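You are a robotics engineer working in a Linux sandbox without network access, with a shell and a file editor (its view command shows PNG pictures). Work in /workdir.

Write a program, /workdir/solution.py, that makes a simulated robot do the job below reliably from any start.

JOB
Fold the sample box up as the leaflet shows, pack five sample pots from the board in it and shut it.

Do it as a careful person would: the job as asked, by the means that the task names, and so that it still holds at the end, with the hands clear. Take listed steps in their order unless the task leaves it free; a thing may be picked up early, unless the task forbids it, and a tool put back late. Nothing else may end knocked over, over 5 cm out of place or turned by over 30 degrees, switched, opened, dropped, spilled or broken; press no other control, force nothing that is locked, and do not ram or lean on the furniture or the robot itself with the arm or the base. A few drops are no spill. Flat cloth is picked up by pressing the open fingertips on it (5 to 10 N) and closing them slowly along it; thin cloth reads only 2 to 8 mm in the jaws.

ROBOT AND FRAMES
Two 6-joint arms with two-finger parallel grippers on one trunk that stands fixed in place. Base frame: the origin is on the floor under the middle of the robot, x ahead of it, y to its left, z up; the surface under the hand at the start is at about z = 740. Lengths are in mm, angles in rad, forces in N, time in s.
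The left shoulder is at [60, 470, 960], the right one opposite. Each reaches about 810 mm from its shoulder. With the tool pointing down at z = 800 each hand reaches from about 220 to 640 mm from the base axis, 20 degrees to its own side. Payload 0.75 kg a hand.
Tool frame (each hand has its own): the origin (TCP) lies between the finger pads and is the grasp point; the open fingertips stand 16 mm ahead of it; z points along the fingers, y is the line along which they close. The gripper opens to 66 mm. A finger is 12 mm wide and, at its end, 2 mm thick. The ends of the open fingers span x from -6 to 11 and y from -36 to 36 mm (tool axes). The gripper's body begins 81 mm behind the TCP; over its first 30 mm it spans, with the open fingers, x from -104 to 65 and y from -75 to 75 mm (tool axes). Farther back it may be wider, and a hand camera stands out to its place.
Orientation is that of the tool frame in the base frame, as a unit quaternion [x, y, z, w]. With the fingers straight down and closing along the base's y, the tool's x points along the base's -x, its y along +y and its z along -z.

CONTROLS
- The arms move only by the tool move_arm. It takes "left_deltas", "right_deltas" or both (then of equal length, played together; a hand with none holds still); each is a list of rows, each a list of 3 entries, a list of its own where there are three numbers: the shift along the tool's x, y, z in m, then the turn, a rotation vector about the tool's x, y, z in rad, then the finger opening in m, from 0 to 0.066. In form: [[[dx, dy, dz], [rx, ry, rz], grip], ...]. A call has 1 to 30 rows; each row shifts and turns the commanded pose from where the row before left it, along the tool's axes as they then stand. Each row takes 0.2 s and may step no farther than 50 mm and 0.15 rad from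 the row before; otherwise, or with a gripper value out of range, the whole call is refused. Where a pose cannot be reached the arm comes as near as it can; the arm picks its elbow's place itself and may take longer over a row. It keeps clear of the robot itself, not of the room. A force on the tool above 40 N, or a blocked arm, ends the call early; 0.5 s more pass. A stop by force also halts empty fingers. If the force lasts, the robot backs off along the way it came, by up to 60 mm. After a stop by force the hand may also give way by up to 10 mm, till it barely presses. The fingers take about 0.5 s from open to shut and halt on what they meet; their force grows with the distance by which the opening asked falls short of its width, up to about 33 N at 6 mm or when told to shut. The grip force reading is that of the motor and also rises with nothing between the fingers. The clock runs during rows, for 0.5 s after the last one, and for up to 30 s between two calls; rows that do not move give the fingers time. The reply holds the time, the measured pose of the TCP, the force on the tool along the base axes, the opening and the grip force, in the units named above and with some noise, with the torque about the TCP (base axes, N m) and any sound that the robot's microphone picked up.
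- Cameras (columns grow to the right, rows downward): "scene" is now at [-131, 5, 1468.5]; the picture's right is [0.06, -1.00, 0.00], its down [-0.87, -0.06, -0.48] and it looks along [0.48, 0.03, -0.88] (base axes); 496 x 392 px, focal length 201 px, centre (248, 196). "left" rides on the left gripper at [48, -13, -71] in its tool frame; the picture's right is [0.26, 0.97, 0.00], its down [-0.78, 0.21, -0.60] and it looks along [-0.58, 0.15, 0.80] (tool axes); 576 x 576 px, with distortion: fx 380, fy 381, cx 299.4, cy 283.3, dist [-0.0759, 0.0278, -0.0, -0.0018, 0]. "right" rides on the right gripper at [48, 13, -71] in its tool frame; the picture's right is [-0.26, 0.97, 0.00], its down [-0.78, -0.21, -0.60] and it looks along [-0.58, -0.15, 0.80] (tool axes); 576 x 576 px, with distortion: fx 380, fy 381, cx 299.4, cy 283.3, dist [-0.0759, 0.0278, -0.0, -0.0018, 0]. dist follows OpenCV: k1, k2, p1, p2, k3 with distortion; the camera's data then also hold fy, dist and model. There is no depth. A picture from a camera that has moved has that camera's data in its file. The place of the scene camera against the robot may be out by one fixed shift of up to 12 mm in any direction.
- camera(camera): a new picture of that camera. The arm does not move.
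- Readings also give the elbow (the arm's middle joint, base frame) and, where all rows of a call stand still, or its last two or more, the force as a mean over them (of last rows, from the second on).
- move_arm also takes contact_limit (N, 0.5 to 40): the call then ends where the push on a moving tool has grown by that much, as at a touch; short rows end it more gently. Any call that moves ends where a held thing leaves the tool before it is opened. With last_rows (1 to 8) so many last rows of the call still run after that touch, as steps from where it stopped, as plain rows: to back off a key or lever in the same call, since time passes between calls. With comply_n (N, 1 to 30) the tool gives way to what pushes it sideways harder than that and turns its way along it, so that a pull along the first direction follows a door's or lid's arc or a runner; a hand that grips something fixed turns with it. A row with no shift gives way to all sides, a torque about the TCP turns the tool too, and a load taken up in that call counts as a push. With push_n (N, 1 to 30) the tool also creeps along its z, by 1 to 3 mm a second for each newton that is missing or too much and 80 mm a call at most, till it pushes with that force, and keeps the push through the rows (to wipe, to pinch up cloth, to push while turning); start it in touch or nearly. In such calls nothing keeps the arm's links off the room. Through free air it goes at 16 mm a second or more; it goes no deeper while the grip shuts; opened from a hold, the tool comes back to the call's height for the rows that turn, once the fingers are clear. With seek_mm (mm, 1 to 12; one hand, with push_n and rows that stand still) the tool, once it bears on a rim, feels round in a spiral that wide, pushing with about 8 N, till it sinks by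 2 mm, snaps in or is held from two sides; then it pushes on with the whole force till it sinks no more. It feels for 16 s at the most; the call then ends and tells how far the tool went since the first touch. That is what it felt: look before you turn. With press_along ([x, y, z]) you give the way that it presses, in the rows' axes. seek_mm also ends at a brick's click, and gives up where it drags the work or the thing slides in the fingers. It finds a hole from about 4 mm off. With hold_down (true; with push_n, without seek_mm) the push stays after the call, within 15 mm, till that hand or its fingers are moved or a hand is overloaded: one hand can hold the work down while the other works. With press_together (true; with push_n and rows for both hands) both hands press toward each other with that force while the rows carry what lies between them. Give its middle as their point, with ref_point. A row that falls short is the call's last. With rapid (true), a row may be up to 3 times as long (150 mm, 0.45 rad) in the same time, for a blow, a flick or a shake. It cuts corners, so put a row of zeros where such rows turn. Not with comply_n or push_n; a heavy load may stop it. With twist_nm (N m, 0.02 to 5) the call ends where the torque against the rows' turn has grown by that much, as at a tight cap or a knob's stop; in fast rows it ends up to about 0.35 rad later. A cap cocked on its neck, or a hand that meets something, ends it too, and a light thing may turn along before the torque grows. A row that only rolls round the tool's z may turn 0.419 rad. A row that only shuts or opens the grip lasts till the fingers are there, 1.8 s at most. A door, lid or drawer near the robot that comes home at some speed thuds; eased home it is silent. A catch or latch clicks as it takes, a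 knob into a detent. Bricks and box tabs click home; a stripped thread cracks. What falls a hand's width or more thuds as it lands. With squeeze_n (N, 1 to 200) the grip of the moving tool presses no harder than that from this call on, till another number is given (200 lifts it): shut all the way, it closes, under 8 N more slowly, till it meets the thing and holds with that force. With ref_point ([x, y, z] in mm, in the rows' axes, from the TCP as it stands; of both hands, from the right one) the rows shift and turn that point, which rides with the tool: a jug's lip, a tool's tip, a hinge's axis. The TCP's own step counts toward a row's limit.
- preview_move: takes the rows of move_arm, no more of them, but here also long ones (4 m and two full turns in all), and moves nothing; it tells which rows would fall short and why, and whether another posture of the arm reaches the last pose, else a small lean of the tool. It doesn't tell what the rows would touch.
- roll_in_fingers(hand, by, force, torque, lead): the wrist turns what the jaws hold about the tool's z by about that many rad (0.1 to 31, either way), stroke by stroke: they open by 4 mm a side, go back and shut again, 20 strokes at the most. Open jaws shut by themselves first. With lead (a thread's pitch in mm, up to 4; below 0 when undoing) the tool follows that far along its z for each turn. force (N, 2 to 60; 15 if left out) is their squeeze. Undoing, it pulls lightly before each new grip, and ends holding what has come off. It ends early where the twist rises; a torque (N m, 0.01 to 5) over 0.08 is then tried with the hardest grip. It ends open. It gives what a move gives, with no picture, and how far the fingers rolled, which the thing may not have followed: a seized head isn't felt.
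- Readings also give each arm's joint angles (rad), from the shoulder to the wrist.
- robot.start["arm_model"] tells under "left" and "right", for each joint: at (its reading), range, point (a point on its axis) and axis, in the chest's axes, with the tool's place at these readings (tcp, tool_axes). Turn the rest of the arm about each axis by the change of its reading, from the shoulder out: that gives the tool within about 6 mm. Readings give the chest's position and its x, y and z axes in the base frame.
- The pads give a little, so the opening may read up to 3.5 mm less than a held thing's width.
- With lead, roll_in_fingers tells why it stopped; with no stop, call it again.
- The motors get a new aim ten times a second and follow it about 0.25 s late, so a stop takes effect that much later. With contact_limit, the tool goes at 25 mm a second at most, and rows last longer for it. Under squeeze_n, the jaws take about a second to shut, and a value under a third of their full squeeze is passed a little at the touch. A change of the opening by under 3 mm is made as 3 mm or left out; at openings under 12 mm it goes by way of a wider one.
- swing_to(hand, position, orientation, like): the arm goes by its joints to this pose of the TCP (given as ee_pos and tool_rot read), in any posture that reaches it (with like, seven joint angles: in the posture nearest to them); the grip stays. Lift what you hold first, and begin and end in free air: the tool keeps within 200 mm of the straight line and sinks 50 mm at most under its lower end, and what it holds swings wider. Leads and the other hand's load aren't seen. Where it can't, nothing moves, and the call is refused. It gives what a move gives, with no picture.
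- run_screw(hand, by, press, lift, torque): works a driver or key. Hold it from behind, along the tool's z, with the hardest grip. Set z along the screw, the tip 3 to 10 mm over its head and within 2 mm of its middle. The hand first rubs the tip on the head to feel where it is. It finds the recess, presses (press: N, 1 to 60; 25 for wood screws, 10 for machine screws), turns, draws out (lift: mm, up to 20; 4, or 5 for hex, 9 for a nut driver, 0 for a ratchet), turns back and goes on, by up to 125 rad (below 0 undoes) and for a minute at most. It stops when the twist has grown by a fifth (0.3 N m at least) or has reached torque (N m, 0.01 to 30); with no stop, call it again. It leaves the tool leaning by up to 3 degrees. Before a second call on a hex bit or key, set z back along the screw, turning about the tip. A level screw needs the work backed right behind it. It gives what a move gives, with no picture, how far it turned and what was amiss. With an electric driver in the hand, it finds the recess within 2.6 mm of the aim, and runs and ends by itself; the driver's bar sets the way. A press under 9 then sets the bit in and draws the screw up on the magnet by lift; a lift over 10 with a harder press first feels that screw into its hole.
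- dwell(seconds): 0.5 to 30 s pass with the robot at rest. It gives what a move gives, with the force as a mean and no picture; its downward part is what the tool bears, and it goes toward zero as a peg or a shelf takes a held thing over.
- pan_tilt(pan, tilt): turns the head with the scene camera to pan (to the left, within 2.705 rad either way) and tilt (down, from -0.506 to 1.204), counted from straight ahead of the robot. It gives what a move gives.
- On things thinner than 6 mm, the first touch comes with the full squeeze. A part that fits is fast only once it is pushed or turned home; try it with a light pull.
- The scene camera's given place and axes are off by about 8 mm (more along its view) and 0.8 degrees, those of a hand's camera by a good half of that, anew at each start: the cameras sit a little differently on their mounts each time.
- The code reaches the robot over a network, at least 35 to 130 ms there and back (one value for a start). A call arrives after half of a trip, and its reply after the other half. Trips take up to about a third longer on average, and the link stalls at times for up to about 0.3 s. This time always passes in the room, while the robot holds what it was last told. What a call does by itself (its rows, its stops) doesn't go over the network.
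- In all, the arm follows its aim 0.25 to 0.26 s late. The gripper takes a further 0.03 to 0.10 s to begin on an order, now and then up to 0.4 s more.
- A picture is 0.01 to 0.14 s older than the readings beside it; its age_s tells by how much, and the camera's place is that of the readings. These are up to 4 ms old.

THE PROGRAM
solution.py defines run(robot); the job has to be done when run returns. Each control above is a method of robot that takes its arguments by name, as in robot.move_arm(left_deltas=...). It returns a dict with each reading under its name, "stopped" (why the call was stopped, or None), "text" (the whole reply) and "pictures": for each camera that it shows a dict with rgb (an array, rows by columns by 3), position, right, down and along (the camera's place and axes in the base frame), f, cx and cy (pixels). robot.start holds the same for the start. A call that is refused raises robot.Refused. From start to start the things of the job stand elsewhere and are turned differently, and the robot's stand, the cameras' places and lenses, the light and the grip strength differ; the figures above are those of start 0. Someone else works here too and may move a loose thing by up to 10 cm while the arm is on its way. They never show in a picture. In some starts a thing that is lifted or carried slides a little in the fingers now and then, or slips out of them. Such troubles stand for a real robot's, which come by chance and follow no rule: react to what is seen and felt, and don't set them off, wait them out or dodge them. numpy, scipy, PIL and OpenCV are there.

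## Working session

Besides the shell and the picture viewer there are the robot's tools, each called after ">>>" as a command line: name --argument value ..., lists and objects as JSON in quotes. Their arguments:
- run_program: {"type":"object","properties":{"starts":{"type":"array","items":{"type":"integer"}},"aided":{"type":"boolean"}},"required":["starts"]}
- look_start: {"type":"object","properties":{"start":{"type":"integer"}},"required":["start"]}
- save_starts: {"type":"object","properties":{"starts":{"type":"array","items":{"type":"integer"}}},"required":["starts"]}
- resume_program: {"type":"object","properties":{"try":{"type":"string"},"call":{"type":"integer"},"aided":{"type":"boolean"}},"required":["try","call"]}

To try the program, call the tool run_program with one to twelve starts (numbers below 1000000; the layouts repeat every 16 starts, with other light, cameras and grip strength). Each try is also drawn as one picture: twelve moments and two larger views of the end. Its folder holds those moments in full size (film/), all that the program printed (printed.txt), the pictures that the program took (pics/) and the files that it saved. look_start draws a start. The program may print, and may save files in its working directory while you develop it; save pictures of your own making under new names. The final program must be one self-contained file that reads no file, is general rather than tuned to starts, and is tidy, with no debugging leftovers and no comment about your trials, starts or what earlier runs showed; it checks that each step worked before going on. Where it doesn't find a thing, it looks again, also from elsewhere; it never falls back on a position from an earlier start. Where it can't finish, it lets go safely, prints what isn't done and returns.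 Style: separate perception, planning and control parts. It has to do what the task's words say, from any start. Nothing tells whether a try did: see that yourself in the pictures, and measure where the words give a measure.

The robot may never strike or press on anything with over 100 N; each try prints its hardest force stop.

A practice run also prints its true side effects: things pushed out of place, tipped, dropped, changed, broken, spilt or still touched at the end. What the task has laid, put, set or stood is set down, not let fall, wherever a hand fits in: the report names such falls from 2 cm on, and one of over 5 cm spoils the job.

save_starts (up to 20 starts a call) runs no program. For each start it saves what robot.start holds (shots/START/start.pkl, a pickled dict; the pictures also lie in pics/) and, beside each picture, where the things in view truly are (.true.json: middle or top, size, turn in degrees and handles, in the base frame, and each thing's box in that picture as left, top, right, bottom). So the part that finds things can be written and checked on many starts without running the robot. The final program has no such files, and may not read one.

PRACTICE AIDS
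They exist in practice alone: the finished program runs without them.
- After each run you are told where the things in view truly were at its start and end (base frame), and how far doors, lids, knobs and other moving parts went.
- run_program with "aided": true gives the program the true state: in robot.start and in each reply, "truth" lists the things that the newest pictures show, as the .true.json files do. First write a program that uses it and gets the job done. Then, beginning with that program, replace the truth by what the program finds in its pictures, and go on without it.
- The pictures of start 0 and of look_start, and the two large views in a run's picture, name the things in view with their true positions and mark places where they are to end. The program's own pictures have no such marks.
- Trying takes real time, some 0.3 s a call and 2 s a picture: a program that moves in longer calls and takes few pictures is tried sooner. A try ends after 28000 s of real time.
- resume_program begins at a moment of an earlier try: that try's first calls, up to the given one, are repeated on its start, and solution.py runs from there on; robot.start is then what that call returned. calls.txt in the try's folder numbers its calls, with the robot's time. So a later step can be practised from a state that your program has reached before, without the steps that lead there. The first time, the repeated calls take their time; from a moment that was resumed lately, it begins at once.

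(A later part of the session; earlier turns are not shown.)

```bash
cd /workdir && ls -la . src dev && cat src/a_base.py
```

```text
.:
total 148
drwxr-xr-x  9 agent agent  4096 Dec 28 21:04 .
drwxr-xr-x 22 root  root   4096 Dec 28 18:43 ..
-rw-r--r--  1 agent agent  1036 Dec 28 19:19 cam.py
drwxr-xr-x  2 agent agent  4096 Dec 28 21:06 dev
-rw-r--r--  1 agent agent   605 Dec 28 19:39 edgeres.py
-rw-r--r--  1 agent agent  2279 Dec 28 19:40 errfit.py
-rw-r--r--  1 agent agent  1453 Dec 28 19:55 errfit2.py
-rw-r--r--  1 agent agent   797 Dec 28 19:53 fing.py
-rw-r--r--  1 agent agent  4033 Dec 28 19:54 fing2.py
-rw-r--r--  1 agent agent  5099 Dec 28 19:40 flatfit.py
-rw-r--r--  1 agent agent  1140 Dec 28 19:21 geo_truth.py
-rw-r--r--  1 agent agent  1073 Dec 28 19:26 ident.py
-rw-r--r--  1 agent agent   546 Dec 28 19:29 ident2.py
-rw-r--r--  1 agent agent  1208 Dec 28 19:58 ident3.py
-rw-r--r--  1 agent agent  1693 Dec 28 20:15 ident4.py
-rw-r--r--  1 agent agent   729 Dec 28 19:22 kin0.py
-rw-r--r--  1 agent agent  2330 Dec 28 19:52 lay.py
-rwxr-xr-x  1 agent agent    55 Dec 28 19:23 mk.sh
-rw-r--r--  1 agent agent  1161 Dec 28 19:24 mont.py
-rw-r--r--  1 agent agent  1186 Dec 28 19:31 mosaic.py
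drwxr-xr-x  2 agent agent  4096 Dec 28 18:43 pics
-rw-r--r--  1 agent agent  1048 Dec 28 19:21 rect.py
drwxr-xr-x 24 agent agent  4096 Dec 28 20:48 runs
-rw-r--r--  1 agent agent  1156 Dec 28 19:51 servo.py
-rw-r--r--  1 agent agent   996 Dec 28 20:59 shape.py
drwxr-xr-x 18 agent agent  4096 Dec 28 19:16 shots
-rw-r--r--  1 agent agent 25018 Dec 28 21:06 solution.py
drwxr-xr-x  2 agent agent  4096 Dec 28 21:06 src
drwxr-xr-x  3 agent agent  4096 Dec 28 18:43 start0
drwxr-xr-x  2 agent agent  4096 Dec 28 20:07 tmp

dev:
total 72
drwxr-xr-x 2 agent agent 4096 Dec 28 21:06 .
drwxr-xr-x 9 agent agent 4096 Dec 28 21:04 ..
-rw-r--r-- 1 agent agent 3870 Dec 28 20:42 ab.py
-rw-r--r-- 1 agent agent 1787 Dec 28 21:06 collect.py
-rw-r--r-- 1 agent agent 1335 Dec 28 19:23 e1.py
-rw-r--r-- 1 agent agent  431 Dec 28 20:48 e10.py
-rw-r--r-- 1 agent agent 1212 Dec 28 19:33 e2.py
-rw-r--r-- 1 agent agent 1010 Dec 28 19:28 e3.py
-rw-r--r-- 1 agent agent 1474 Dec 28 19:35 e4.py
-rw-r--r-- 1 agent agent 1266 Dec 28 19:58 e5.py
-rw-r--r-- 1 agent agent  844 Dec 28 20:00 e6.py
-rw-r--r-- 1 agent agent  988 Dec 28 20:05 e7.py
-rw-r--r-- 1 agent agent  811 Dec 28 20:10 e8.py
-rw-r--r-- 1 agent agent 1094 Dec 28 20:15 e9.py
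-rw-r--r-- 1 agent agent 7511 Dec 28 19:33 lib0.py
-rw-r--r-- 1 agent agent 6513 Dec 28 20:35 lib1.py

src:
total 36
drwxr-xr-x 2 agent agent  4096 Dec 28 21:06 .
drwxr-xr-x 9 agent agent  4096 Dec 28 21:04 ..
-rw-r--r-- 1 agent agent 15874 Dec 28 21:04 a_base.py
-rw-r--r-- 1 agent agent   874 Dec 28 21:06 b_vision.py
-rw-r--r-- 1 agent agent  6483 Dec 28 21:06 d_control.py
"""Fold a roll-end sample box, pack five pots in it and shut it.

Parts: geometry, models (arms, hands, box), perception, planning, control, and the job itself.
Lengths are in mm. Joint angles are in rad, all other angles in degrees. The box frame has its origin on the table
under the middle of the base panel, Y toward the lid and X to the right as seen from the front wall.
"""
import heapq
import itertools
from dataclasses import dataclass, field, replace

import cv2
import numpy as np
from scipy.spatial.transform import Rotation


class Trouble(Exception):
    """A step cannot go on as it was planned."""


# ======================================================================================================================
# Geometry
# ======================================================================================================================

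X, Y, Z = np.eye(3)


def sind(angle):
    return np.sin(np.radians(angle))


def cosd(angle):
    return np.cos(np.radians(angle))


def unit(v):
    v = np.asarray(v, float)
    return v / np.maximum(np.linalg.norm(v, axis=-1, keepdims=True), 1e-12)


def spin(axis, angle):
    """Rotation matrices about coordinate axis 0, 1 or 2 for any array of angles in rad."""
    angle = np.asarray(angle, float)
    i, j = (axis + 1) % 3, (axis + 2) % 3
    rot = np.zeros(angle.shape + (3, 3))
    rot[..., axis, axis] = 1
    rot[..., i, i] = rot[..., j, j] = np.cos(angle)
    rot[..., j, i] = np.sin(angle)
    rot[..., i, j] = -rot[..., j, i]
    return rot


def turn(axis, degrees):
    return spin(axis, np.radians(degrees))


def from_rotvec(v):
    return cv2.Rodrigues(np.asarray(v, float))[0]


def to_rotvec(rot):
    return Rotation.from_matrix(rot).as_rotvec()


def rotate(rot, v):
    return (rot @ np.asarray(v, float)[..., None])[..., 0]


def wrap(degrees):
    return (degrees + 180.0) % 360.0 - 180.0


def vectors(x, y, z):
    return np.stack(np.broadcast_arrays(x, y, z), axis=-1).astype(float)


def ramp(start, end, step):
    """Even values after start, up to and with end, at most step apart."""
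    start, end = np.asarray(start, float), np.asarray(end, float)
    count = max(1, int(np.ceil(np.linalg.norm(end - start) / step)))
    return np.linspace(start, end, count + 1)[1:]


def polyline(points, step):
    points = np.asarray(points, float)
    return np.concatenate([points[:1]] + [ramp(a, b, step) for a, b in zip(points, points[1:])])


@dataclass
class Frame:
    origin: np.ndarray
    rot: np.ndarray

    @staticmethod
    def flat(x, y, yaw, z=0.0):
        return Frame(np.array([x, y, z], float), turn(2, yaw))

    def __matmul__(self, inner):
        return Frame(self.out(inner.origin), self.rot @ inner.rot)

    def out(self, points):
        return np.asarray(points, float) @ self.rot.T + self.origin

    def into(self, points):
        return (np.asarray(points, float) - self.origin) @ self.rot


@dataclass
class Solid:
    """A block whose upright edges may be rounded off, up to a cylinder."""
    frame: Frame
    half: tuple
    rounding: float = 0.0

    def distance(self, points):
        beyond = np.abs(self.frame.into(points)) - self.half
        flat = beyond[..., :2] + self.rounding
        side = np.hypot(*np.moveaxis(np.maximum(flat, 0), -1, 0)) + np.minimum(flat.max(-1), 0) - self.rounding
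        top = beyond[..., 2]
        return np.hypot(np.maximum(side, 0), np.maximum(top, 0)) + np.minimum(np.maximum(side, top), 0)


# ======================================================================================================================
# Models: arms and hands
# ======================================================================================================================

HANDS = ('left', 'right')
OTHER = {'left': 'right', 'right': 'left'}
TABLE_Z = 740.0
SHOULDER = {'left': np.array([60.0, 470.0, 960.0]), 'right': np.array([60.0, -470.0, 960.0])}
UPPER_ARM, FOREARM, WRIST_TO_TCP = np.array([59.5, 0.0, 300.0]), 300.0, 199.8
JOINT_RANGE = np.array([[-3.054, 3.054], [-1.815, 1.2217], [0.3, 3.107], [-3.054, 3.054], [0.25, 2.199], [-3.054, 3.054]])
JOINT_STIFFNESS = np.array([75.0, 262.0, 330.0, 70.0, 145.0, 18.0])
FULL_GAP, TIP_AHEAD = 66.0, 16.0
PLINTH = Solid(Frame.flat(-67, 0, 0, 805), (250, 700, 33))


class Arm:
    """Where the links of one arm are, for an array of joint angles."""

    def __init__(self, hand, q):
        q = np.asarray(q, float)
        waist = spin(2, q[..., 0])
        upper = waist @ spin(1, q[..., 1])
        fore = upper @ spin(1, q[..., 2])
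        rolled = fore @ spin(2, q[..., 3])
        self.rot = rolled @ spin(1, q[..., 4]) @ spin(2, q[..., 5])
        self.shoulder = np.broadcast_to(SHOULDER[hand], q.shape[:-1] + (3,))
        self.elbow = self.shoulder + upper @ UPPER_ARM
        self.wrist = self.elbow + fore[..., 2] * FOREARM
        self.tcp = self.wrist + self.rot[..., 2] * WRIST_TO_TCP
        self.axes = np.stack([waist[..., 2], waist[..., 1], waist[..., 1], fore[..., 2], rolled[..., 1],
                              self.rot[..., 2]], axis=-2)
        self.pivots = np.stack([self.shoulder] * 2 + [self.elbow] + [self.wrist] * 3, axis=-2)

    def torques(self, point, force):
        """Joint torques in N m that go with a force at a point of the hand."""
        levers = np.cross(self.axes, point[..., None, :] - self.pivots)
        return (levers * np.asarray(force, float)[..., None, :]).sum(-1) / 1000

    def weight_torques(self):
        fore = self.wrist - self.elbow
        masses = [(0.8, self.shoulder + 0.75 * (self.elbow - self.shoulder), 1), (0.35, self.elbow + 0.35 * fore, 2),
                  (0.42, self.elbow + 0.83 * fore, 3), (0.12, self.wrist + 46 * self.rot[..., 2], 4),
                  (0.75, self.wrist + self.rot @ np.array([-10.0, 0.0, 110.0]), 5)]
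        return sum(self.torques(place, -9.81 * mass * Z) * (np.arange(6) <= last) for mass, place, last in masses)

    def balls(self, gap):
        """Centres of the balls that cover fingers, hand and forearm, in the order of BALL_RADII."""
        local = HAND_BALLS[:, :3] + np.multiply.outer(np.asarray(gap, float) / 2, BALL_SIDES)[..., None] * Y
        hand = local @ np.swapaxes(self.rot, -1, -2) + self.tcp[..., None, :]
        fore = self.wrist[..., None, :] + FOREARM_BALLS[:, None] * (self.elbow - self.wrist)[..., None, :]
        return np.concatenate([hand, fore], axis=-2)


def solve_arm(hand, tcp, rot):
    """Joint angles for tool poses, elbow up and wrist bent down; NaN beyond the arm's length."""
    x, y, z = np.moveaxis(tcp - rot[..., 2] * WRIST_TO_TCP - SHOULDER[hand], -1, 0)
    upper, offset = np.linalg.norm(UPPER_ARM), np.arctan2(UPPER_ARM[0], UPPER_ARM[2])
    cosine = (x * x + y * y + z * z - upper ** 2 - FOREARM ** 2) / (2 * upper * FOREARM)
    bend = np.arccos(np.where(np.abs(cosine) <= 1, cosine, np.nan))
    waist = np.arctan2(y, x)
    shoulder = np.arctan2(np.hypot(x, y), z) - np.arctan2(FOREARM * np.sin(bend), upper + FOREARM * cosine) - offset
    wrist = np.swapaxes(spin(2, waist) @ spin(1, shoulder + bend + offset), -1, -2) @ rot
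    return np.stack([waist, shoulder, bend + offset, np.arctan2(wrist[..., 1, 2], wrist[..., 0, 2]),
                     np.arccos(np.clip(wrist[..., 2, 2], -1, 1)), np.arctan2(wrist[..., 2, 1], -wrist[..., 2, 0])], -1)


def cover_hand():
    """Balls (x, y, z, radius) in the tool frame, for shut fingers, and the finger that each one rides on."""
    finger = [(x, y, z, r) for xs, y, z, r in [((1, 7), 1.7, 13, 2.6), ((-1, 9), 4, 4, 4), ((-3, 10), 6, -6, 6),
                                               ((-5, 12), 9, -18, 8), ((-10, 3, 16), 13, -33, 10),
                                               ((-16, 2, 19), 16, -48, 12), ((-10, 10), 17, -64, 12)] for x in xs]
    body = [(x, y, -85, 13) for x in (-9, 9) for y in (-64, -43, -21, 0, 21, 43, 64)]
    body += [(x, y, z, 20) for x in (-19, -2) for y in (-13, 13) for z in (-110, -135)]
    body += [(x, y, z, 17) for x, z in ((-97, -113), (-76, -121), (-50, -118)) for y in (-9, 9)]
    body += [(x, y, -84, 14) for x in (32, 52) for y in (-13, 13)]
    body += [(-3, 0, z, 40) for z in (-165, -195)]
    balls = [(x, side * y, z, r) for side in (-1, 1) for x, y, z, r in finger] + body
    return np.array(balls, float), np.repeat([-1.0, 1.0, 0.0], [len(finger), len(finger), len(body)])


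HAND_BALLS, BALL_SIDES = cover_hand()
FOREARM_BALLS = np.linspace(0.15, 0.9, 6)
BALL_RADII = np.r_[HAND_BALLS[:, 3], np.full(len(FOREARM_BALLS), 36.0)]
ON_FINGER = np.r_[BALL_SIDES != 0, np.zeros(len(FOREARM_BALLS), bool)]


def hand_rot(heading=0.0, tilt=0.0, lean=0.0, flip=1):
    """Fingers down, closing along the heading; the wrist tilts toward the heading and leans to the left of it.

    The finger at flip * y of the tool is the one that lies ahead."""
    upright = np.array([[0.0, flip, 0.0], [flip, 0.0, 0.0], [0.0, 0.0, -1.0]])
    return turn(2, heading) @ turn(1, tilt) @ turn(0, -np.asarray(lean, float)) @ upright


def fingertip(rot, side=0, gap=0.0):
    """In the tool frame, the lowest point of one finger's end (side +-1) or the point between the two (side 0)."""
    return vectors(4 - 5 * np.clip(10 * rot[..., 2, 0], -1, 1), np.multiply(side, gap) / 2, TIP_AHEAD)


@dataclass
class Stroke:
    """Poses of a hand in a row, with the finger gap, the opening to ask for, and the force to exert at the tip."""
    tcp: np.ndarray
    rot: np.ndarray
    tip: np.ndarray
    gap: np.ndarray
    grip: np.ndarray
    force: np.ndarray

    @staticmethod
    def of_tip(points, rot, gap=0.0, side=0, grip=None, force=(0, 0, 0)):
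        points, rot = np.atleast_2d(np.asarray(points, float)), np.asarray(rot, float).reshape(-1, 3, 3)
        count = max(len(points), len(rot), np.size(gap), np.size(grip), len(np.atleast_2d(force)))
        rot, gap = np.broadcast_to(rot, (count, 3, 3)), np.broadcast_to(np.asarray(gap, float), count)
        points = np.broadcast_to(points, (count, 3))
        grip = np.clip(np.broadcast_to(gap if grip is None else grip, count), 0, FULL_GAP)
        return Stroke(points - rotate(rot, fingertip(rot, side, gap)), rot, points, gap, grip,
                      np.broadcast_to(np.asarray(force, float), (count, 3)))

    def __len__(self):
        return len(self.tcp)

    def __add__(self, other):
        return Stroke(*(np.concatenate(pair) for pair in zip(vars(self).values(), vars(other).values())))

    def __getitem__(self, rows):
        rows = [rows] if np.isscalar(rows) else rows
        return Stroke(*(part[rows] for part in vars(self).values()))

    def placed(self, frame):
        return Stroke(frame.out(self.tcp), frame.rot @ self.rot, frame.out(self.tip), self.gap, self.grip,
                      self.force @ frame.rot.T)

    def shifted(self, by):
        return replace(self, tcp=self.tcp + by, tip=self.tip + by)

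    def onward(self, by, step):
        """A straight move on from the last pose."""
        shifts = ramp(np.zeros(3), by, step)
        return self[[-1] * len(shifts)].shifted(shifts)

    def pushing(self, force):
        return replace(self, force=np.broadcast_to(np.asarray(force, float), self.force.shape))

    def opened(self, gap):
        return replace(self, gap=np.full(len(self), float(gap)), grip=np.full(len(self), float(gap)))


# ======================================================================================================================
# Models: the box and the things around it
# ======================================================================================================================

CARD = 3.0
SET_SHARE = 0.58
POT_RADIUS, POT_HEIGHT, POT_COUNT = 21.0, 25.0, 5
BOARD_HALF = (80.0, 120.0, 4.5)


@dataclass
class Panel:
    """A panel of the flat blank: its outline, the middle of its crease, and the heading from it to its parent."""
    parent: str
    crease: tuple
    heading: float
    outline: list

    def __post_init__(self):
        self.outline = np.array(self.outline, float)
        self.frame = Frame.flat(*self.crease, self.heading)
        self.length = -self.frame.into(vectors(*self.outline.T, 0))[:, 0].min()

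    def mirrored(self):
        return Panel(self.parent.replace('right', 'left'), (-self.crease[0], self.crease[1]), 180 - self.heading,
                     self.outline[::-1] * (-1, 1))

    def folded(self, angle):
        """The move that takes the flat panel to this angle against its parent."""
        hinge = self.frame.origin + Z * CARD / 2
        rot = self.frame.rot @ turn(1, angle) @ self.frame.rot.T
        return Frame(hinge - rot @ hinge, rot)


def cut_blank():
    def both(half):
        return half + [(-x, y) for x, y in half[::-1]]

    panels = {
        'base': Panel('', (0, 0), 0, both([(101.5, -74), (101.5, 74)])),
        'right side': Panel('base', (101.5, 0), 180, [(101.5, -70.7), (150.8, -70.7), (150.8, 70.8), (101.5, 70.8)]),
        'right front ear': Panel('right side', (126, -70.7), 90,
                                 [(104.2, -70.7), (104.2, -129.8), (139, -129.8), (148.7, -110), (148.7, -70.7)]),
        'right back ear': Panel('right side', (126, 70.8), -90,
                                [(103.5, 70.8), (148.5, 70.8), (148.5, 108.5), (138.5, 128.6), (103.5, 128.6)]),
        'front wall': Panel('base', (0, -74), 90, both([(102.4, -123.4), (102.4, -74)])),
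        'wall top': Panel('front wall', (0, -123.4), 90, both([(98.3, -130.1), (98.5, -123.4)])),
        'inner wall': Panel('wall top', (0, -130.1), 90, both([(96.7, -175.6), (98.3, -130.1)])),
        'back wall': Panel('base', (0, 74), -90, both([(101.3, 74), (101.3, 123.2)])),
        'lid': Panel('back wall', (0, 123.2), -90, both([(96.8, 123.2), (96.8, 261.2)])),
        'right lid wing': Panel('lid', (96.8, 207), 180, [(96.8, 129), (106.5, 133), (115.8, 140.7), (125.7, 153.5),
                                                          (136.4, 174.6), (136.4, 239), (96.8, 253.8)]),
        'lid flap': Panel('lid', (0, 261.5), -90, both([(90.8, 261.5), (79.3, 300)])),
    }
    panels.update({name.replace('right', 'left'): p.mirrored() for name, p in panels.items() if 'right' in name})
    return panels


PANELS = cut_blank()


@dataclass
class Box:
    x: float
    y: float
    yaw: float
    angles: dict = field(default_factory=lambda: dict.fromkeys(list(PANELS)[1:], 0.0))

    @property
    def frame(self):
        return Frame.flat(self.x, self.y, self.yaw, TABLE_Z)

    @property
    def place(self):
        return np.array([self.x, self.y, self.yaw])

    def at(self, place):
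        return Box(*map(float, place), dict(self.angles))

    def bent(self, angles):
        return Box(self.x, self.y, self.yaw, {**self.angles, **angles})

    def panel_frames(self):
        """For each panel, the frame that takes its points in the flat blank to where they now are."""
        frames = {'base': self.frame}
        for name, angle in self.angles.items():
            frames[name] = frames[PANELS[name].parent] @ PANELS[name].folded(angle)
        return frames

    def solids(self):
        result = {}
        for name, frame in self.panel_frames().items():
            low, high = PANELS[name].outline.min(0), PANELS[name].outline.max(0)
            result[name] = Solid(frame @ Frame.flat(*(low + high) / 2, 0, CARD / 2), (*(high - low) / 2, CARD / 2))
        return result

    def rim(self, step):
        """Points along the outlines of all panels."""
        return np.concatenate([frame.out(polyline(vectors(*np.r_[PANELS[name].outline, PANELS[name].outline[:1]].T,
                                                          CARD / 2), step)[1:])
                               for name, frame in self.panel_frames().items()])


def pot_solid(foot):
    return Solid(Frame.flat(foot[0], foot[1], 0, foot[2] + POT_HEIGHT / 2), (POT_RADIUS, POT_RADIUS, POT_HEIGHT / 2),
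                 POT_RADIUS)
```

```bash
cd /workdir && cat src/b_vision.py src/d_control.py dev/collect.py
```

```text
# ======================================================================================================================
# Perception
# ======================================================================================================================

def read_pose(reading, hand):
    return np.array(reading[hand + '_ee_pos'], float), Rotation.from_quat(reading[hand + '_tool_rot']).as_matrix()


@dataclass
class Calibration:
    """How one arm and its camera differ from what the readings say."""
    joints: np.ndarray = field(default_factory=lambda: np.zeros(6))
    shift: np.ndarray = field(default_factory=lambda: np.zeros(3))
    mount: np.ndarray = field(default_factory=lambda: np.zeros(6))
    touched: bool = False


class View:
    def __init__(self, camera, picture, reading):
        self.camera, self.picture, self.reading = camera, picture, reading


# ======================================================================================================================
# Control
# ======================================================================================================================

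SAG = np.array([0.0, 2.1, 2.0, 6.0, 3.0, 0.0]) / 1000
FRICTION = np.array([0.3, 5.6, 4.5, 2.3, 3.3, 2.5]) / 1000
FRICTION_PER_LOAD = np.array([0.0, 1.0, 1.0, 5.0, 3.0, 0.0]) / 1000
ROW_SHIFT, ROW_TURN, ROW_JOINT, ROWS_PER_CALL = 42.0, 0.14, 0.17, 30


@dataclass
class Servo:
    """What is known of one arm: the joint angles ordered and aimed at, and the way that each joint last went."""
    ordered: np.ndarray
    aim: np.ndarray
    grip: float
    drift: np.ndarray = field(default_factory=lambda: np.zeros(6))
    in_step: bool = False


class Rig:
    """Moves the soft arms to true poses, allowing for their calibration, sag, friction and load."""

    def __init__(self, robot):
        self.robot, self.reading = robot, robot.start
        self.calibration = {hand: Calibration() for hand in HANDS}
        self.servo = {hand: Servo(self.read_joints(hand), self.read_joints(hand), self.gap(hand)) for hand in HANDS}

    def read_joints(self, hand):
        return solve_arm(hand, *read_pose(self.reading, hand))

    def joints(self, hand):
        return self.read_joints(hand) + self.calibration[hand].joints

    def gap(self, hand):
        return float(np.clip(self.reading[hand + '_finger_gap'], 0, FULL_GAP))

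    def force(self, hand):
        return np.array(self.reading[hand + '_ft_force'], float)

    def torque(self, hand):
        return np.array(self.reading[hand + '_torque'], float)

    def pose(self, hand, side=0):
        """Where the hand truly is, as a stroke of one pose."""
        arm, gap = Arm(hand, self.joints(hand)), self.gap(hand)
        tip = arm.tcp + self.calibration[hand].shift + arm.rot @ fingertip(arm.rot, side, gap)
        return Stroke.of_tip(tip, arm.rot, gap, side, self.servo[hand].grip)

    def follow(self, hand, stroke, **options):
        """Plays a stroke; tells whether it ran to its end."""
        calibration = self.calibration[hand]
        joints = solve_arm(hand, stroke.tcp - calibration.shift, stroke.rot)
        if np.isnan(joints).any():
            raise Trouble(f'a pose is beyond the reach of the {hand} arm')
        load = Arm(hand, joints).torques(stroke.tip - calibration.shift, stroke.force)
        return self.follow_joints(hand, joints, stroke.grip, load, **options)

    def follow_joints(self, hand, joints, grips, load=0.0, **options):
        servo, aims = self.servo[hand], joints - self.calibration[hand].joints
        weights = Arm(hand, joints).weight_torques()
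        orders = aims + load / JOINT_STIFFNESS - SAG * weights
        rows = []
        for aim, order, weight, grip in zip(aims, orders, weights, np.broadcast_to(grips, len(aims))):
            servo.drift = np.clip(servo.drift + (aim - servo.aim) / 0.004, -1, 1)
            order = np.clip(order + servo.drift * (FRICTION + FRICTION_PER_LOAD * np.abs(weight)),
                            JOINT_RANGE[:, 0] + 0.002, JOINT_RANGE[:, 1] - 0.002)
            rows += self.rows_between(hand, servo.ordered, order, grip)
            servo.aim, servo.ordered, servo.grip = aim, order, float(grip)
        for first in range(0, len(rows), ROWS_PER_CALL):
            if not self.call('move_arm', **{hand + '_deltas': rows[first:first + ROWS_PER_CALL]}, **options):
                return False
        if 'push_n' in options:
            self.lose_step(hand)
        return True

    @staticmethod
    def rows_between(hand, start, end, grip):
        for count in itertools.count(max(1, int(np.ceil(np.abs(end - start).max() / ROW_JOINT)))):
            arm = Arm(hand, np.linspace(start, end, count + 1))
            back = np.swapaxes(arm.rot[:-1], 1, 2)
            shifts, turns = rotate(back, np.diff(arm.tcp, axis=0)), to_rotvec(back @ arm.rot[1:])
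            if np.linalg.norm(shifts, axis=1).max() <= ROW_SHIFT and np.linalg.norm(turns, axis=1).max() <= ROW_TURN:
                return [[list(shift / 1000), list(by), float(grip) / 1000] for shift, by in zip(shifts, turns)]

    def call(self, control, **arguments):
        try:
            self.reading = getattr(self.robot, control)(**arguments)
        except self.robot.Refused as refusal:
            for hand in HANDS:
                self.lose_step(hand)
            raise Trouble(f'{control} was refused: {refusal}') from None
        if self.reading['stopped']:
            for hand in HANDS:
                self.lose_step(hand)
        return not self.reading['stopped']

    def lose_step(self, hand):
        """The robot's own aim for this hand is no longer known exactly."""
        servo = self.servo[hand]
        servo.ordered = servo.aim = self.read_joints(hand)
        servo.in_step = False

    def regain_step(self, hand):
        """In free air, sets the robot's aim to the one on record, which rows can only change by steps."""
        servo = self.servo[hand]
        if not servo.in_step:
            arm = Arm(hand, servo.ordered)
            servo.in_step = self.call('swing_to', hand=hand, position=arm.tcp.tolist(),
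                                      orientation=Rotation.from_matrix(arm.rot).as_quat().tolist())

    def move(self, hand, stroke, **options):
        if not self.follow(hand, stroke, **options):
            raise Trouble(f'the {hand} hand was stopped: {self.reading["stopped"]}')

    def wait(self, seconds):
        self.call('dwell', seconds=seconds)

    def press(self, hand, pose, newtons, side=0):
        """Lowers a fingertip from just above onto the level surface that the pose names, and presses on it."""
        calibration = self.calibration[hand]
        for height in np.arange(0.0 if calibration.touched else 6.0, -12.0, -2.0):
            self.move(hand, pose.shifted(Z * (height + 2)) + pose.shifted(Z * height).pushing(-9 * Z))
            found = self.pose(hand, side).tip[0, 2] - pose.tip[0, 2]
            if self.force(hand)[2] > 6 and found > height - 2:
                calibration.shift, calibration.touched = calibration.shift - Z * found, True
                return self.move(hand, pose.pushing(-newtons * Z))
        raise Trouble(f'the {hand} hand found nothing to press on')

    def picture(self, camera):
        reply = self.robot.camera(camera=camera)
        return View(camera, reply['pictures'][camera], self.reading)
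import pickle
def run(robot):
    rig=Rig(robot);log=[]
    def shot(c):
        r=robot.camera(camera=c);log.append(dict(camera=c,picture=r['pictures'][c],reading={k:v for k,v in rig.reading.items() if k!='pictures'},truth=r.get('truth'),keys=list(r)))
    T={t['name']:t for t in robot.start['truth']}['sample box'];c=np.array(T['centre']);box=Box(c[0],c[1],T['yaw'])
    def go(h,q):
        rig.follow_joints(h,q[None],66)
    def park(h,deg):
        s=1 if h=='left' else -1;w=np.radians(deg*s)
        return solve_arm(h,SHOULDER[h]+[200*np.cos(w),200*np.sin(w),80],hand_rot(deg*s+90,0,0,1))
    def view(h,target,head,pitch,roll,height):
        rot=turn(2,head)@turn(1,180-pitch)@turn(2,roll);along=rot@[-.58,.15 if h=='left' else -.15,.8]
        cam=np.array([*target,740])+along*height/along[2]
        q=solve_arm(h,cam-rot@[48,-13 if h=='left' else 13,-71],rot)
        ok=(q>JOINT_RANGE[:,0]+.02).all() and (q<JOINT_RANGE[:,1]-.02).all()
        print(h,np.round(np.degrees(q)),ok)
        if ok: go(h,q);shot(h)
    try:
        go('left',park('left',40));go('right',park('right',0));shot('scene')
        mid=box.frame.out([0,40,0])[:2]
        az=np.degrees(np.arctan2(mid[1]-470,mid[0]-60))
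        for head,pitch,roll,hh in ((az,-15,0,300),(az,0,90,230),(az,0,-90,230),(az,25,170,260)): view('left',mid,head,pitch,roll,hh)
        go('left',park('left',0))
        az=np.degrees(np.arctan2(mid[1]+470,mid[0]-60))
        for head,pitch,roll,hh in ((az,0,0,300),(az,15,45,200),(az,15,-45,200)): view('right',mid,head,pitch,roll,hh)
        P=np.mean([t['centre'] for t in robot.start['truth'] if t['name']=='sample pot'],0)[:2]
        az=np.degrees(np.arctan2(P[1]+470,P[0]-60))
        view('right',P,az,-15,0,260)
    finally: pickle.dump(log,open('log.pkl','wb'))
```

>>> run_program --starts '[0,1,2]' --aided true

```text
start 0: the program ran to its end; ended at 29 s after 14 calls; force stops 0; side effects: none; picture: runs/024_start0/film.png
truly, at the start (base frame, mm): sample box middle [409.0, 206.0, 741.0], turned -19.0 degrees; sample pot middle [424.0, -297.0, 761.0], turned -157.0 degrees; sample box inside top [409.0, 208.0, 743.0], turned -19.0 degrees; sample pot middle [445.0, -215.0, 761.0], turned 169.0 degrees; sample pot middle [357.0, -236.0, 761.0], turned -174.0 degrees; sample pot middle [467.0, -133.0, 761.0], turned 135.0 degrees; sample pot middle [378.0, -154.0, 761.0], turned 152.0 degrees; board middle [406.0, -205.0, 744.0], turned 165.0 degrees; sample box inner wall middle [360.0, 60.0, 741.0], turned to -0.0 degrees (shut 90.0, open 0.0); sample box left front ear middle [258.0, 151.0, 741.0], turned to -0.0 degrees (shut 90.0, open 0.0); sample box wall top middle [369.0, 86.0, 741.0], turned to -0.0 degrees (shut 90.0, open 0.0); sample box front wall middle [377.0, 112.0, 741.0], turned to -0.0 degrees (shut 90.0, open 0.0); sample box left side middle [289.0, 246.0, 741.0], turned to 0.0 degrees (shut 90.0,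 open 0.0); sample box right front ear middle [497.0, 71.0, 741.0], turned to -0.0 degrees (shut 90.0, open 0.0); sample box right side middle [529.0, 166.0, 741.0], turned to 0.0 degrees (shut 90.0, open 0.0); sample box left back ear middle [321.0, 339.0, 741.0], turned to 0.0 degrees (shut 90.0, open 0.0)
truly, at the end (base frame, mm): sample box middle [409.0, 206.0, 741.0], turned -19.0 degrees; sample pot middle [424.0, -297.0, 761.0], turned -157.0 degrees; sample box inside top [409.0, 208.0, 743.0], turned -19.0 degrees; sample pot middle [445.0, -215.0, 761.0], turned 169.0 degrees; sample pot middle [357.0, -236.0, 761.0], turned -174.0 degrees; sample pot middle [467.0, -133.0, 761.0], turned 135.0 degrees; sample pot middle [378.0, -154.0, 761.0], turned 152.0 degrees; board middle [406.0, -205.0, 744.0], turned 165.0 degrees; sample box left lid wing middle [362.0, 428.0, 741.0], turned to 0.0 degrees (shut 90.0, open 0.0); sample box left back ear middle [321.0, 339.0, 741.0], turned to 0.0 degrees (shut 90.0, open 0.0); sample box inner wall middle [360.0, 60.0, 741.0], turned to -0.0 degrees (shut 90.0, open 0.0); sample box wall top middle [369.0, 86.0, 741.0], turned to -0.0 degrees (shut 90.0, open 0.0); sample box lid middle [470.0, 388.0, 741.0], turned to 0.0 degrees (shut 90.0, open 0.0); sample box left side middle [289.0, 246.0, 741.0], turned to 0.0 degrees (shut 90.0, open 0.0); sample box right front ear middle [497.0, 71.0, 741.0], turned to -0.0 degrees (shut 90.0, open 0.0); sample box front wall middle [377.0, 112.0, 741.0], turned to -0.0 degrees (shut 90.0, open 0.0)
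truly, parts that move: sample box inner wall turns from 90 (shut) to 0 (open) degrees: -0 at the start, -0 to -0 on the way, -0 at the end; sample box left front ear turns from 90 (shut) to 0 (open) degrees: -0 at the start, -0 to -0 on the way, -0 at the end; sample box wall top turns from 90 (shut) to 0 (open) degrees: -0 at the start, -0 to -0 on the way, -0 at the end; sample box front wall turns from 90 (shut) to 0 (open) degrees: -0 at the start, -0 to -0 on the way, -0 at the end; sample box left side turns from 90 (shut) to 0 (open) degrees: 0 at the start, 0 to 0 on the way, 0 at the end; sample box right front ear turns from 90 (shut) to 0 (open) degrees: -0 at the start, -0 to -0 on the way, -0 at the end; sample box right side turns from 90 (shut) to 0 (open) degrees: 0 at the start, 0 to 0 on the way, 0 at the end; sample box left back ear turns from 90 (shut) to 0 (open) degrees: 0 at the start, 0 to 0 on the way, 0 at the end
left [-37.  10.  99.  -1.  87.  -5.] True
left [-15.  17.  99.  -0.  64. 107.] True
left [ -47.   27.   83.    0.   70. -105.] True
left [ -25.   11.  108.   -5.   36. -179.] False
right [67. nan nan nan nan nan] False
right [72. nan nan nan nan nan] False
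right [ 56.  62.  22.   2.  81. -52.] True
right [41. 17. 96.  1. 82.  4.] True

start 1: the program ran to its end; ended at 35 s after 18 calls; force stops 0; side effects: none; picture: runs/024_start1/film.png
truly, at the start (base frame, mm): sample box middle [315.0, 136.0, 741.0], turned -98.0 degrees; sample pot middle [314.0, -292.0, 761.0], turned -177.0 degrees; sample box inside top [316.0, 135.0, 743.0], turned -98.0 degrees; sample pot middle [412.0, -152.0, 761.0], turned 115.0 degrees; sample pot middle [322.0, -141.0, 761.0], turned 132.0 degrees; sample pot middle [363.0, -222.0, 761.0], turned 149.0 degrees; sample pot middle [273.0, -211.0, 761.0], turned 166.0 degrees; sample box right side middle [297.0, 11.0, 741.0], turned to 0.0 degrees (shut 90.0, open 0.0); sample box right back ear middle [395.0, -3.0, 741.0], turned to 0.0 degrees (shut 90.0, open 0.0); sample box back wall middle [413.0, 122.0, 741.0], turned to -0.0 degrees (shut 90.0, open 0.0); sample box right lid wing middle [492.0, -6.0, 741.0], turned to 0.0 degrees (shut 90.0, open 0.0); sample box lid middle [505.0, 109.0, 741.0], turned to 0.0 degrees (shut 90.0, open 0.0); sample box front wall middle [217.0, 149.0, 741.0], turned to -0.0 degrees (shut 90.0, open 0.0); board middle [330.0, -199.0, 744.0], turned 145.0 degrees; sample box left side middle [332.0, 260.0, 741.0], turned to 0.0 degrees (shut 90.0, open 0.0); sample box left back ear middle [429.0, 247.0, 741.0], turned to 0.0 degrees (shut 90.0, open 0.0)
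truly, at the end (base frame, mm): sample box middle [315.0, 136.0, 741.0], turned -98.0 degrees; sample pot middle [314.0, -292.0, 761.0], turned -177.0 degrees; sample box inside top [316.0, 135.0, 743.0], turned -98.0 degrees; sample pot middle [412.0, -152.0, 761.0], turned 115.0 degrees; sample pot middle [322.0, -141.0, 761.0], turned 132.0 degrees; sample pot middle [363.0, -222.0, 761.0], turned 149.0 degrees; sample pot middle [273.0, -211.0, 761.0], turned 166.0 degrees; board middle [330.0, -199.0, 744.0], turned 145.0 degrees; sample box right side middle [297.0, 11.0, 741.0], turned to 0.0 degrees (shut 90.0, open 0.0); sample box right back ear middle [395.0, -3.0, 741.0], turned to 0.0 degrees (shut 90.0, open 0.0); sample box right front ear middle [198.0, 24.0, 741.0], turned to -0.0 degrees (shut 90.0, open 0.0); sample box left front ear middle [233.0, 274.0, 741.0], turned to -0.0 degrees (shut 90.0, open 0.0); sample box right lid wing middle [492.0, -6.0, 741.0], turned to 0.0 degrees (shut 90.0, open 0.0); sample box left side middle [332.0, 260.0, 741.0], turned to 0.0 degrees (shut 90.0, open 0.0); sample box left back ear middle [429.0, 247.0, 741.0], turned to 0.0 degrees (shut 90.0, open 0.0); sample box back wall middle [413.0, 122.0, 741.0], turned to -0.0 degrees (shut 90.0, open 0.0)
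truly, parts that move: sample box right side turns from 90 (shut) to 0 (open) degrees: 0 at the start, 0 to 0 on the way, 0 at the end; sample box right back ear turns from 90 (shut) to 0 (open) degrees: 0 at the start, 0 to 0 on the way, 0 at the end; sample box back wall turns from 90 (shut) to 0 (open) degrees: -0 at the start, -0 to -0 on the way, -0 at the end; sample box right lid wing turns from 90 (shut) to 0 (open) degrees: 0 at the start, 0 to 0 on the way, 0 at the end; sample box lid turns from 90 (shut) to 0 (open) degrees: 0 at the start, 0 to 0 on the way, 0 at the end; sample box front wall turns from 90 (shut) to 0 (open) degrees: -0 at the start, -0 to -0 on the way, -0 at the end; sample box left side turns from 90 (shut) to 0 (open) degrees: 0 at the start, 0 to 0 on the way, 0 at the end; sample box left back ear turns from 90 (shut) to 0 (open) degrees: 0 at the start, 0 to 0 on the way, 0 at the end
left [-54.  14.  93.  -1.  88.  -5.] True
left [-33.  21.  93.  -0.  66. 106.] True
left [ -63.   31.   75.    0.   73. -104.] True
left [-42.  15. 103.  -5.  38. 180.] False
right [69. 30. 64. -0. 86.  5.] True
right [75. 40. 66. -3. 59. 58.] True
right [ 55.  27.  88.   3.  51. -55.] True
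right [ 48.   8. 110.   1.  78.   4.] True

start 2: the program ran to its end; ended at 35 s after 18 calls; force stops 0; side effects: none; picture: runs/024_start2/film.png
truly, at the start (base frame, mm): sample box middle [295.0, 114.0, 741.0], turned -119.0 degrees; sample pot middle [453.0, -335.0, 761.0], turned -144.0 degrees; sample box inside top [297.0, 113.0, 743.0], turned -119.0 degrees; sample pot middle [458.0, -165.0, 761.0], turned 148.0 degrees; sample pot middle [374.0, -290.0, 761.0], turned -161.0 degrees; sample pot middle [455.0, -250.0, 761.0], turned -178.0 degrees; sample pot middle [377.0, -205.0, 761.0], turned 165.0 degrees; sample box back wall middle [381.0, 65.0, 741.0], turned to -0.0 degrees (shut 90.0, open 0.0); sample box right back ear middle [319.0, -44.0, 741.0], turned to 0.0 degrees (shut 90.0, open 0.0); sample box lid middle [463.0, 19.0, 741.0], turned to 0.0 degrees (shut 90.0, open 0.0); sample box right side middle [233.0, 4.0, 741.0], turned to 0.0 degrees (shut 90.0, open 0.0); sample box left back ear middle [442.0, 175.0, 741.0], turned to 0.0 degrees (shut 90.0, open 0.0); sample box right lid wing middle [408.0, -83.0, 741.0], turned to 0.0 degrees (shut 90.0, open 0.0); sample box left side middle [357.0, 223.0, 741.0], turned to 0.0 degrees (shut 90.0, open 0.0); sample box front wall middle [209.0, 162.0, 741.0], turned to -0.0 degrees (shut 90.0, open 0.0); sample box left lid wing middle [522.0, 118.0, 741.0], turned to 0.0 degrees (shut 90.0, open 0.0)
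truly, at the end (base frame, mm): sample box middle [295.0, 114.0, 741.0], turned -119.0 degrees; sample pot middle [453.0, -335.0, 761.0], turned -144.0 degrees; sample box inside top [297.0, 113.0, 743.0], turned -119.0 degrees; sample pot middle [458.0, -165.0, 761.0], turned 148.0 degrees; sample pot middle [374.0, -290.0, 761.0], turned -161.0 degrees; sample pot middle [455.0, -250.0, 761.0], turned -178.0 degrees; sample pot middle [377.0, -205.0, 761.0], turned 165.0 degrees; board middle [416.0, -249.0, 744.0], turned 178.0 degrees; sample box right lid wing middle [408.0, -83.0, 741.0], turned to 0.0 degrees (shut 90.0, open 0.0); sample box right back ear middle [319.0, -44.0, 741.0], turned to 0.0 degrees (shut 90.0, open 0.0); sample box right side middle [233.0, 4.0, 741.0], turned to 0.0 degrees (shut 90.0, open 0.0); sample box lid middle [463.0, 19.0, 741.0], turned to 0.0 degrees (shut 90.0, open 0.0); sample box lid flap middle [540.0, -25.0, 741.0], turned to 0.0 degrees (shut 90.0, open 0.0); sample box left front ear middle [270.0, 272.0, 741.0], turned to -0.0 degrees (shut 90.0, open 0.0); box leaflet middle [566.0, 495.0, 873.0], turned -96.0 degrees; sample box back wall middle [381.0, 65.0, 741.0], turned to -0.0 degrees (shut 90.0, open 0.0)
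truly, parts that move: sample box back wall turns from 90 (shut) to 0 (open) degrees: -0 at the start, -0 to -0 on the way, -0 at the end; sample box right back ear turns from 90 (shut) to 0 (open) degrees: 0 at the start, 0 to 0 on the way, 0 at the end; sample box lid turns from 90 (shut) to 0 (open) degrees: 0 at the start, 0 to 0 on the way, 0 at the end; sample box right side turns from 90 (shut) to 0 (open) degrees: 0 at the start, 0 to 0 on the way, 0 at the end; sample box left back ear turns from 90 (shut) to 0 (open) degrees: 0 at the start, 0 to 0 on the way, 0 at the end; sample box right lid wing turns from 90 (shut) to 0 (open) degrees: 0 at the start, 0 to 0 on the way, 0 at the end; sample box left side turns from 90 (shut) to 0 (open) degrees: 0 at the start, 0 to 0 on the way, 0 at the end; sample box front wall turns from 90 (shut) to 0 (open) degrees: -0 at the start, -0 to -0 on the way, -0 at the end
left [-59.  16.  90.  -1.  89.  -5.] True
left [-39.  23.  90.  -0.  68. 105.] True
left [ -68.   34.   71.    0.   75. -104.] True
left [-48.  17. 100.  -4.  39. 179.] False
right [70. 21. 79. -0. 80.  5.] True
right [77. 31. 81. -4. 53. 60.] True
right [ 55.  20.  99.   3.  46. -57.] True
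right [ 35.  15. 100.   1.  81.   4.] True
```

```bash
cd /workdir; ls runs | tail -4
```

```text
023_start11
024_start0
024_start1
024_start2
```

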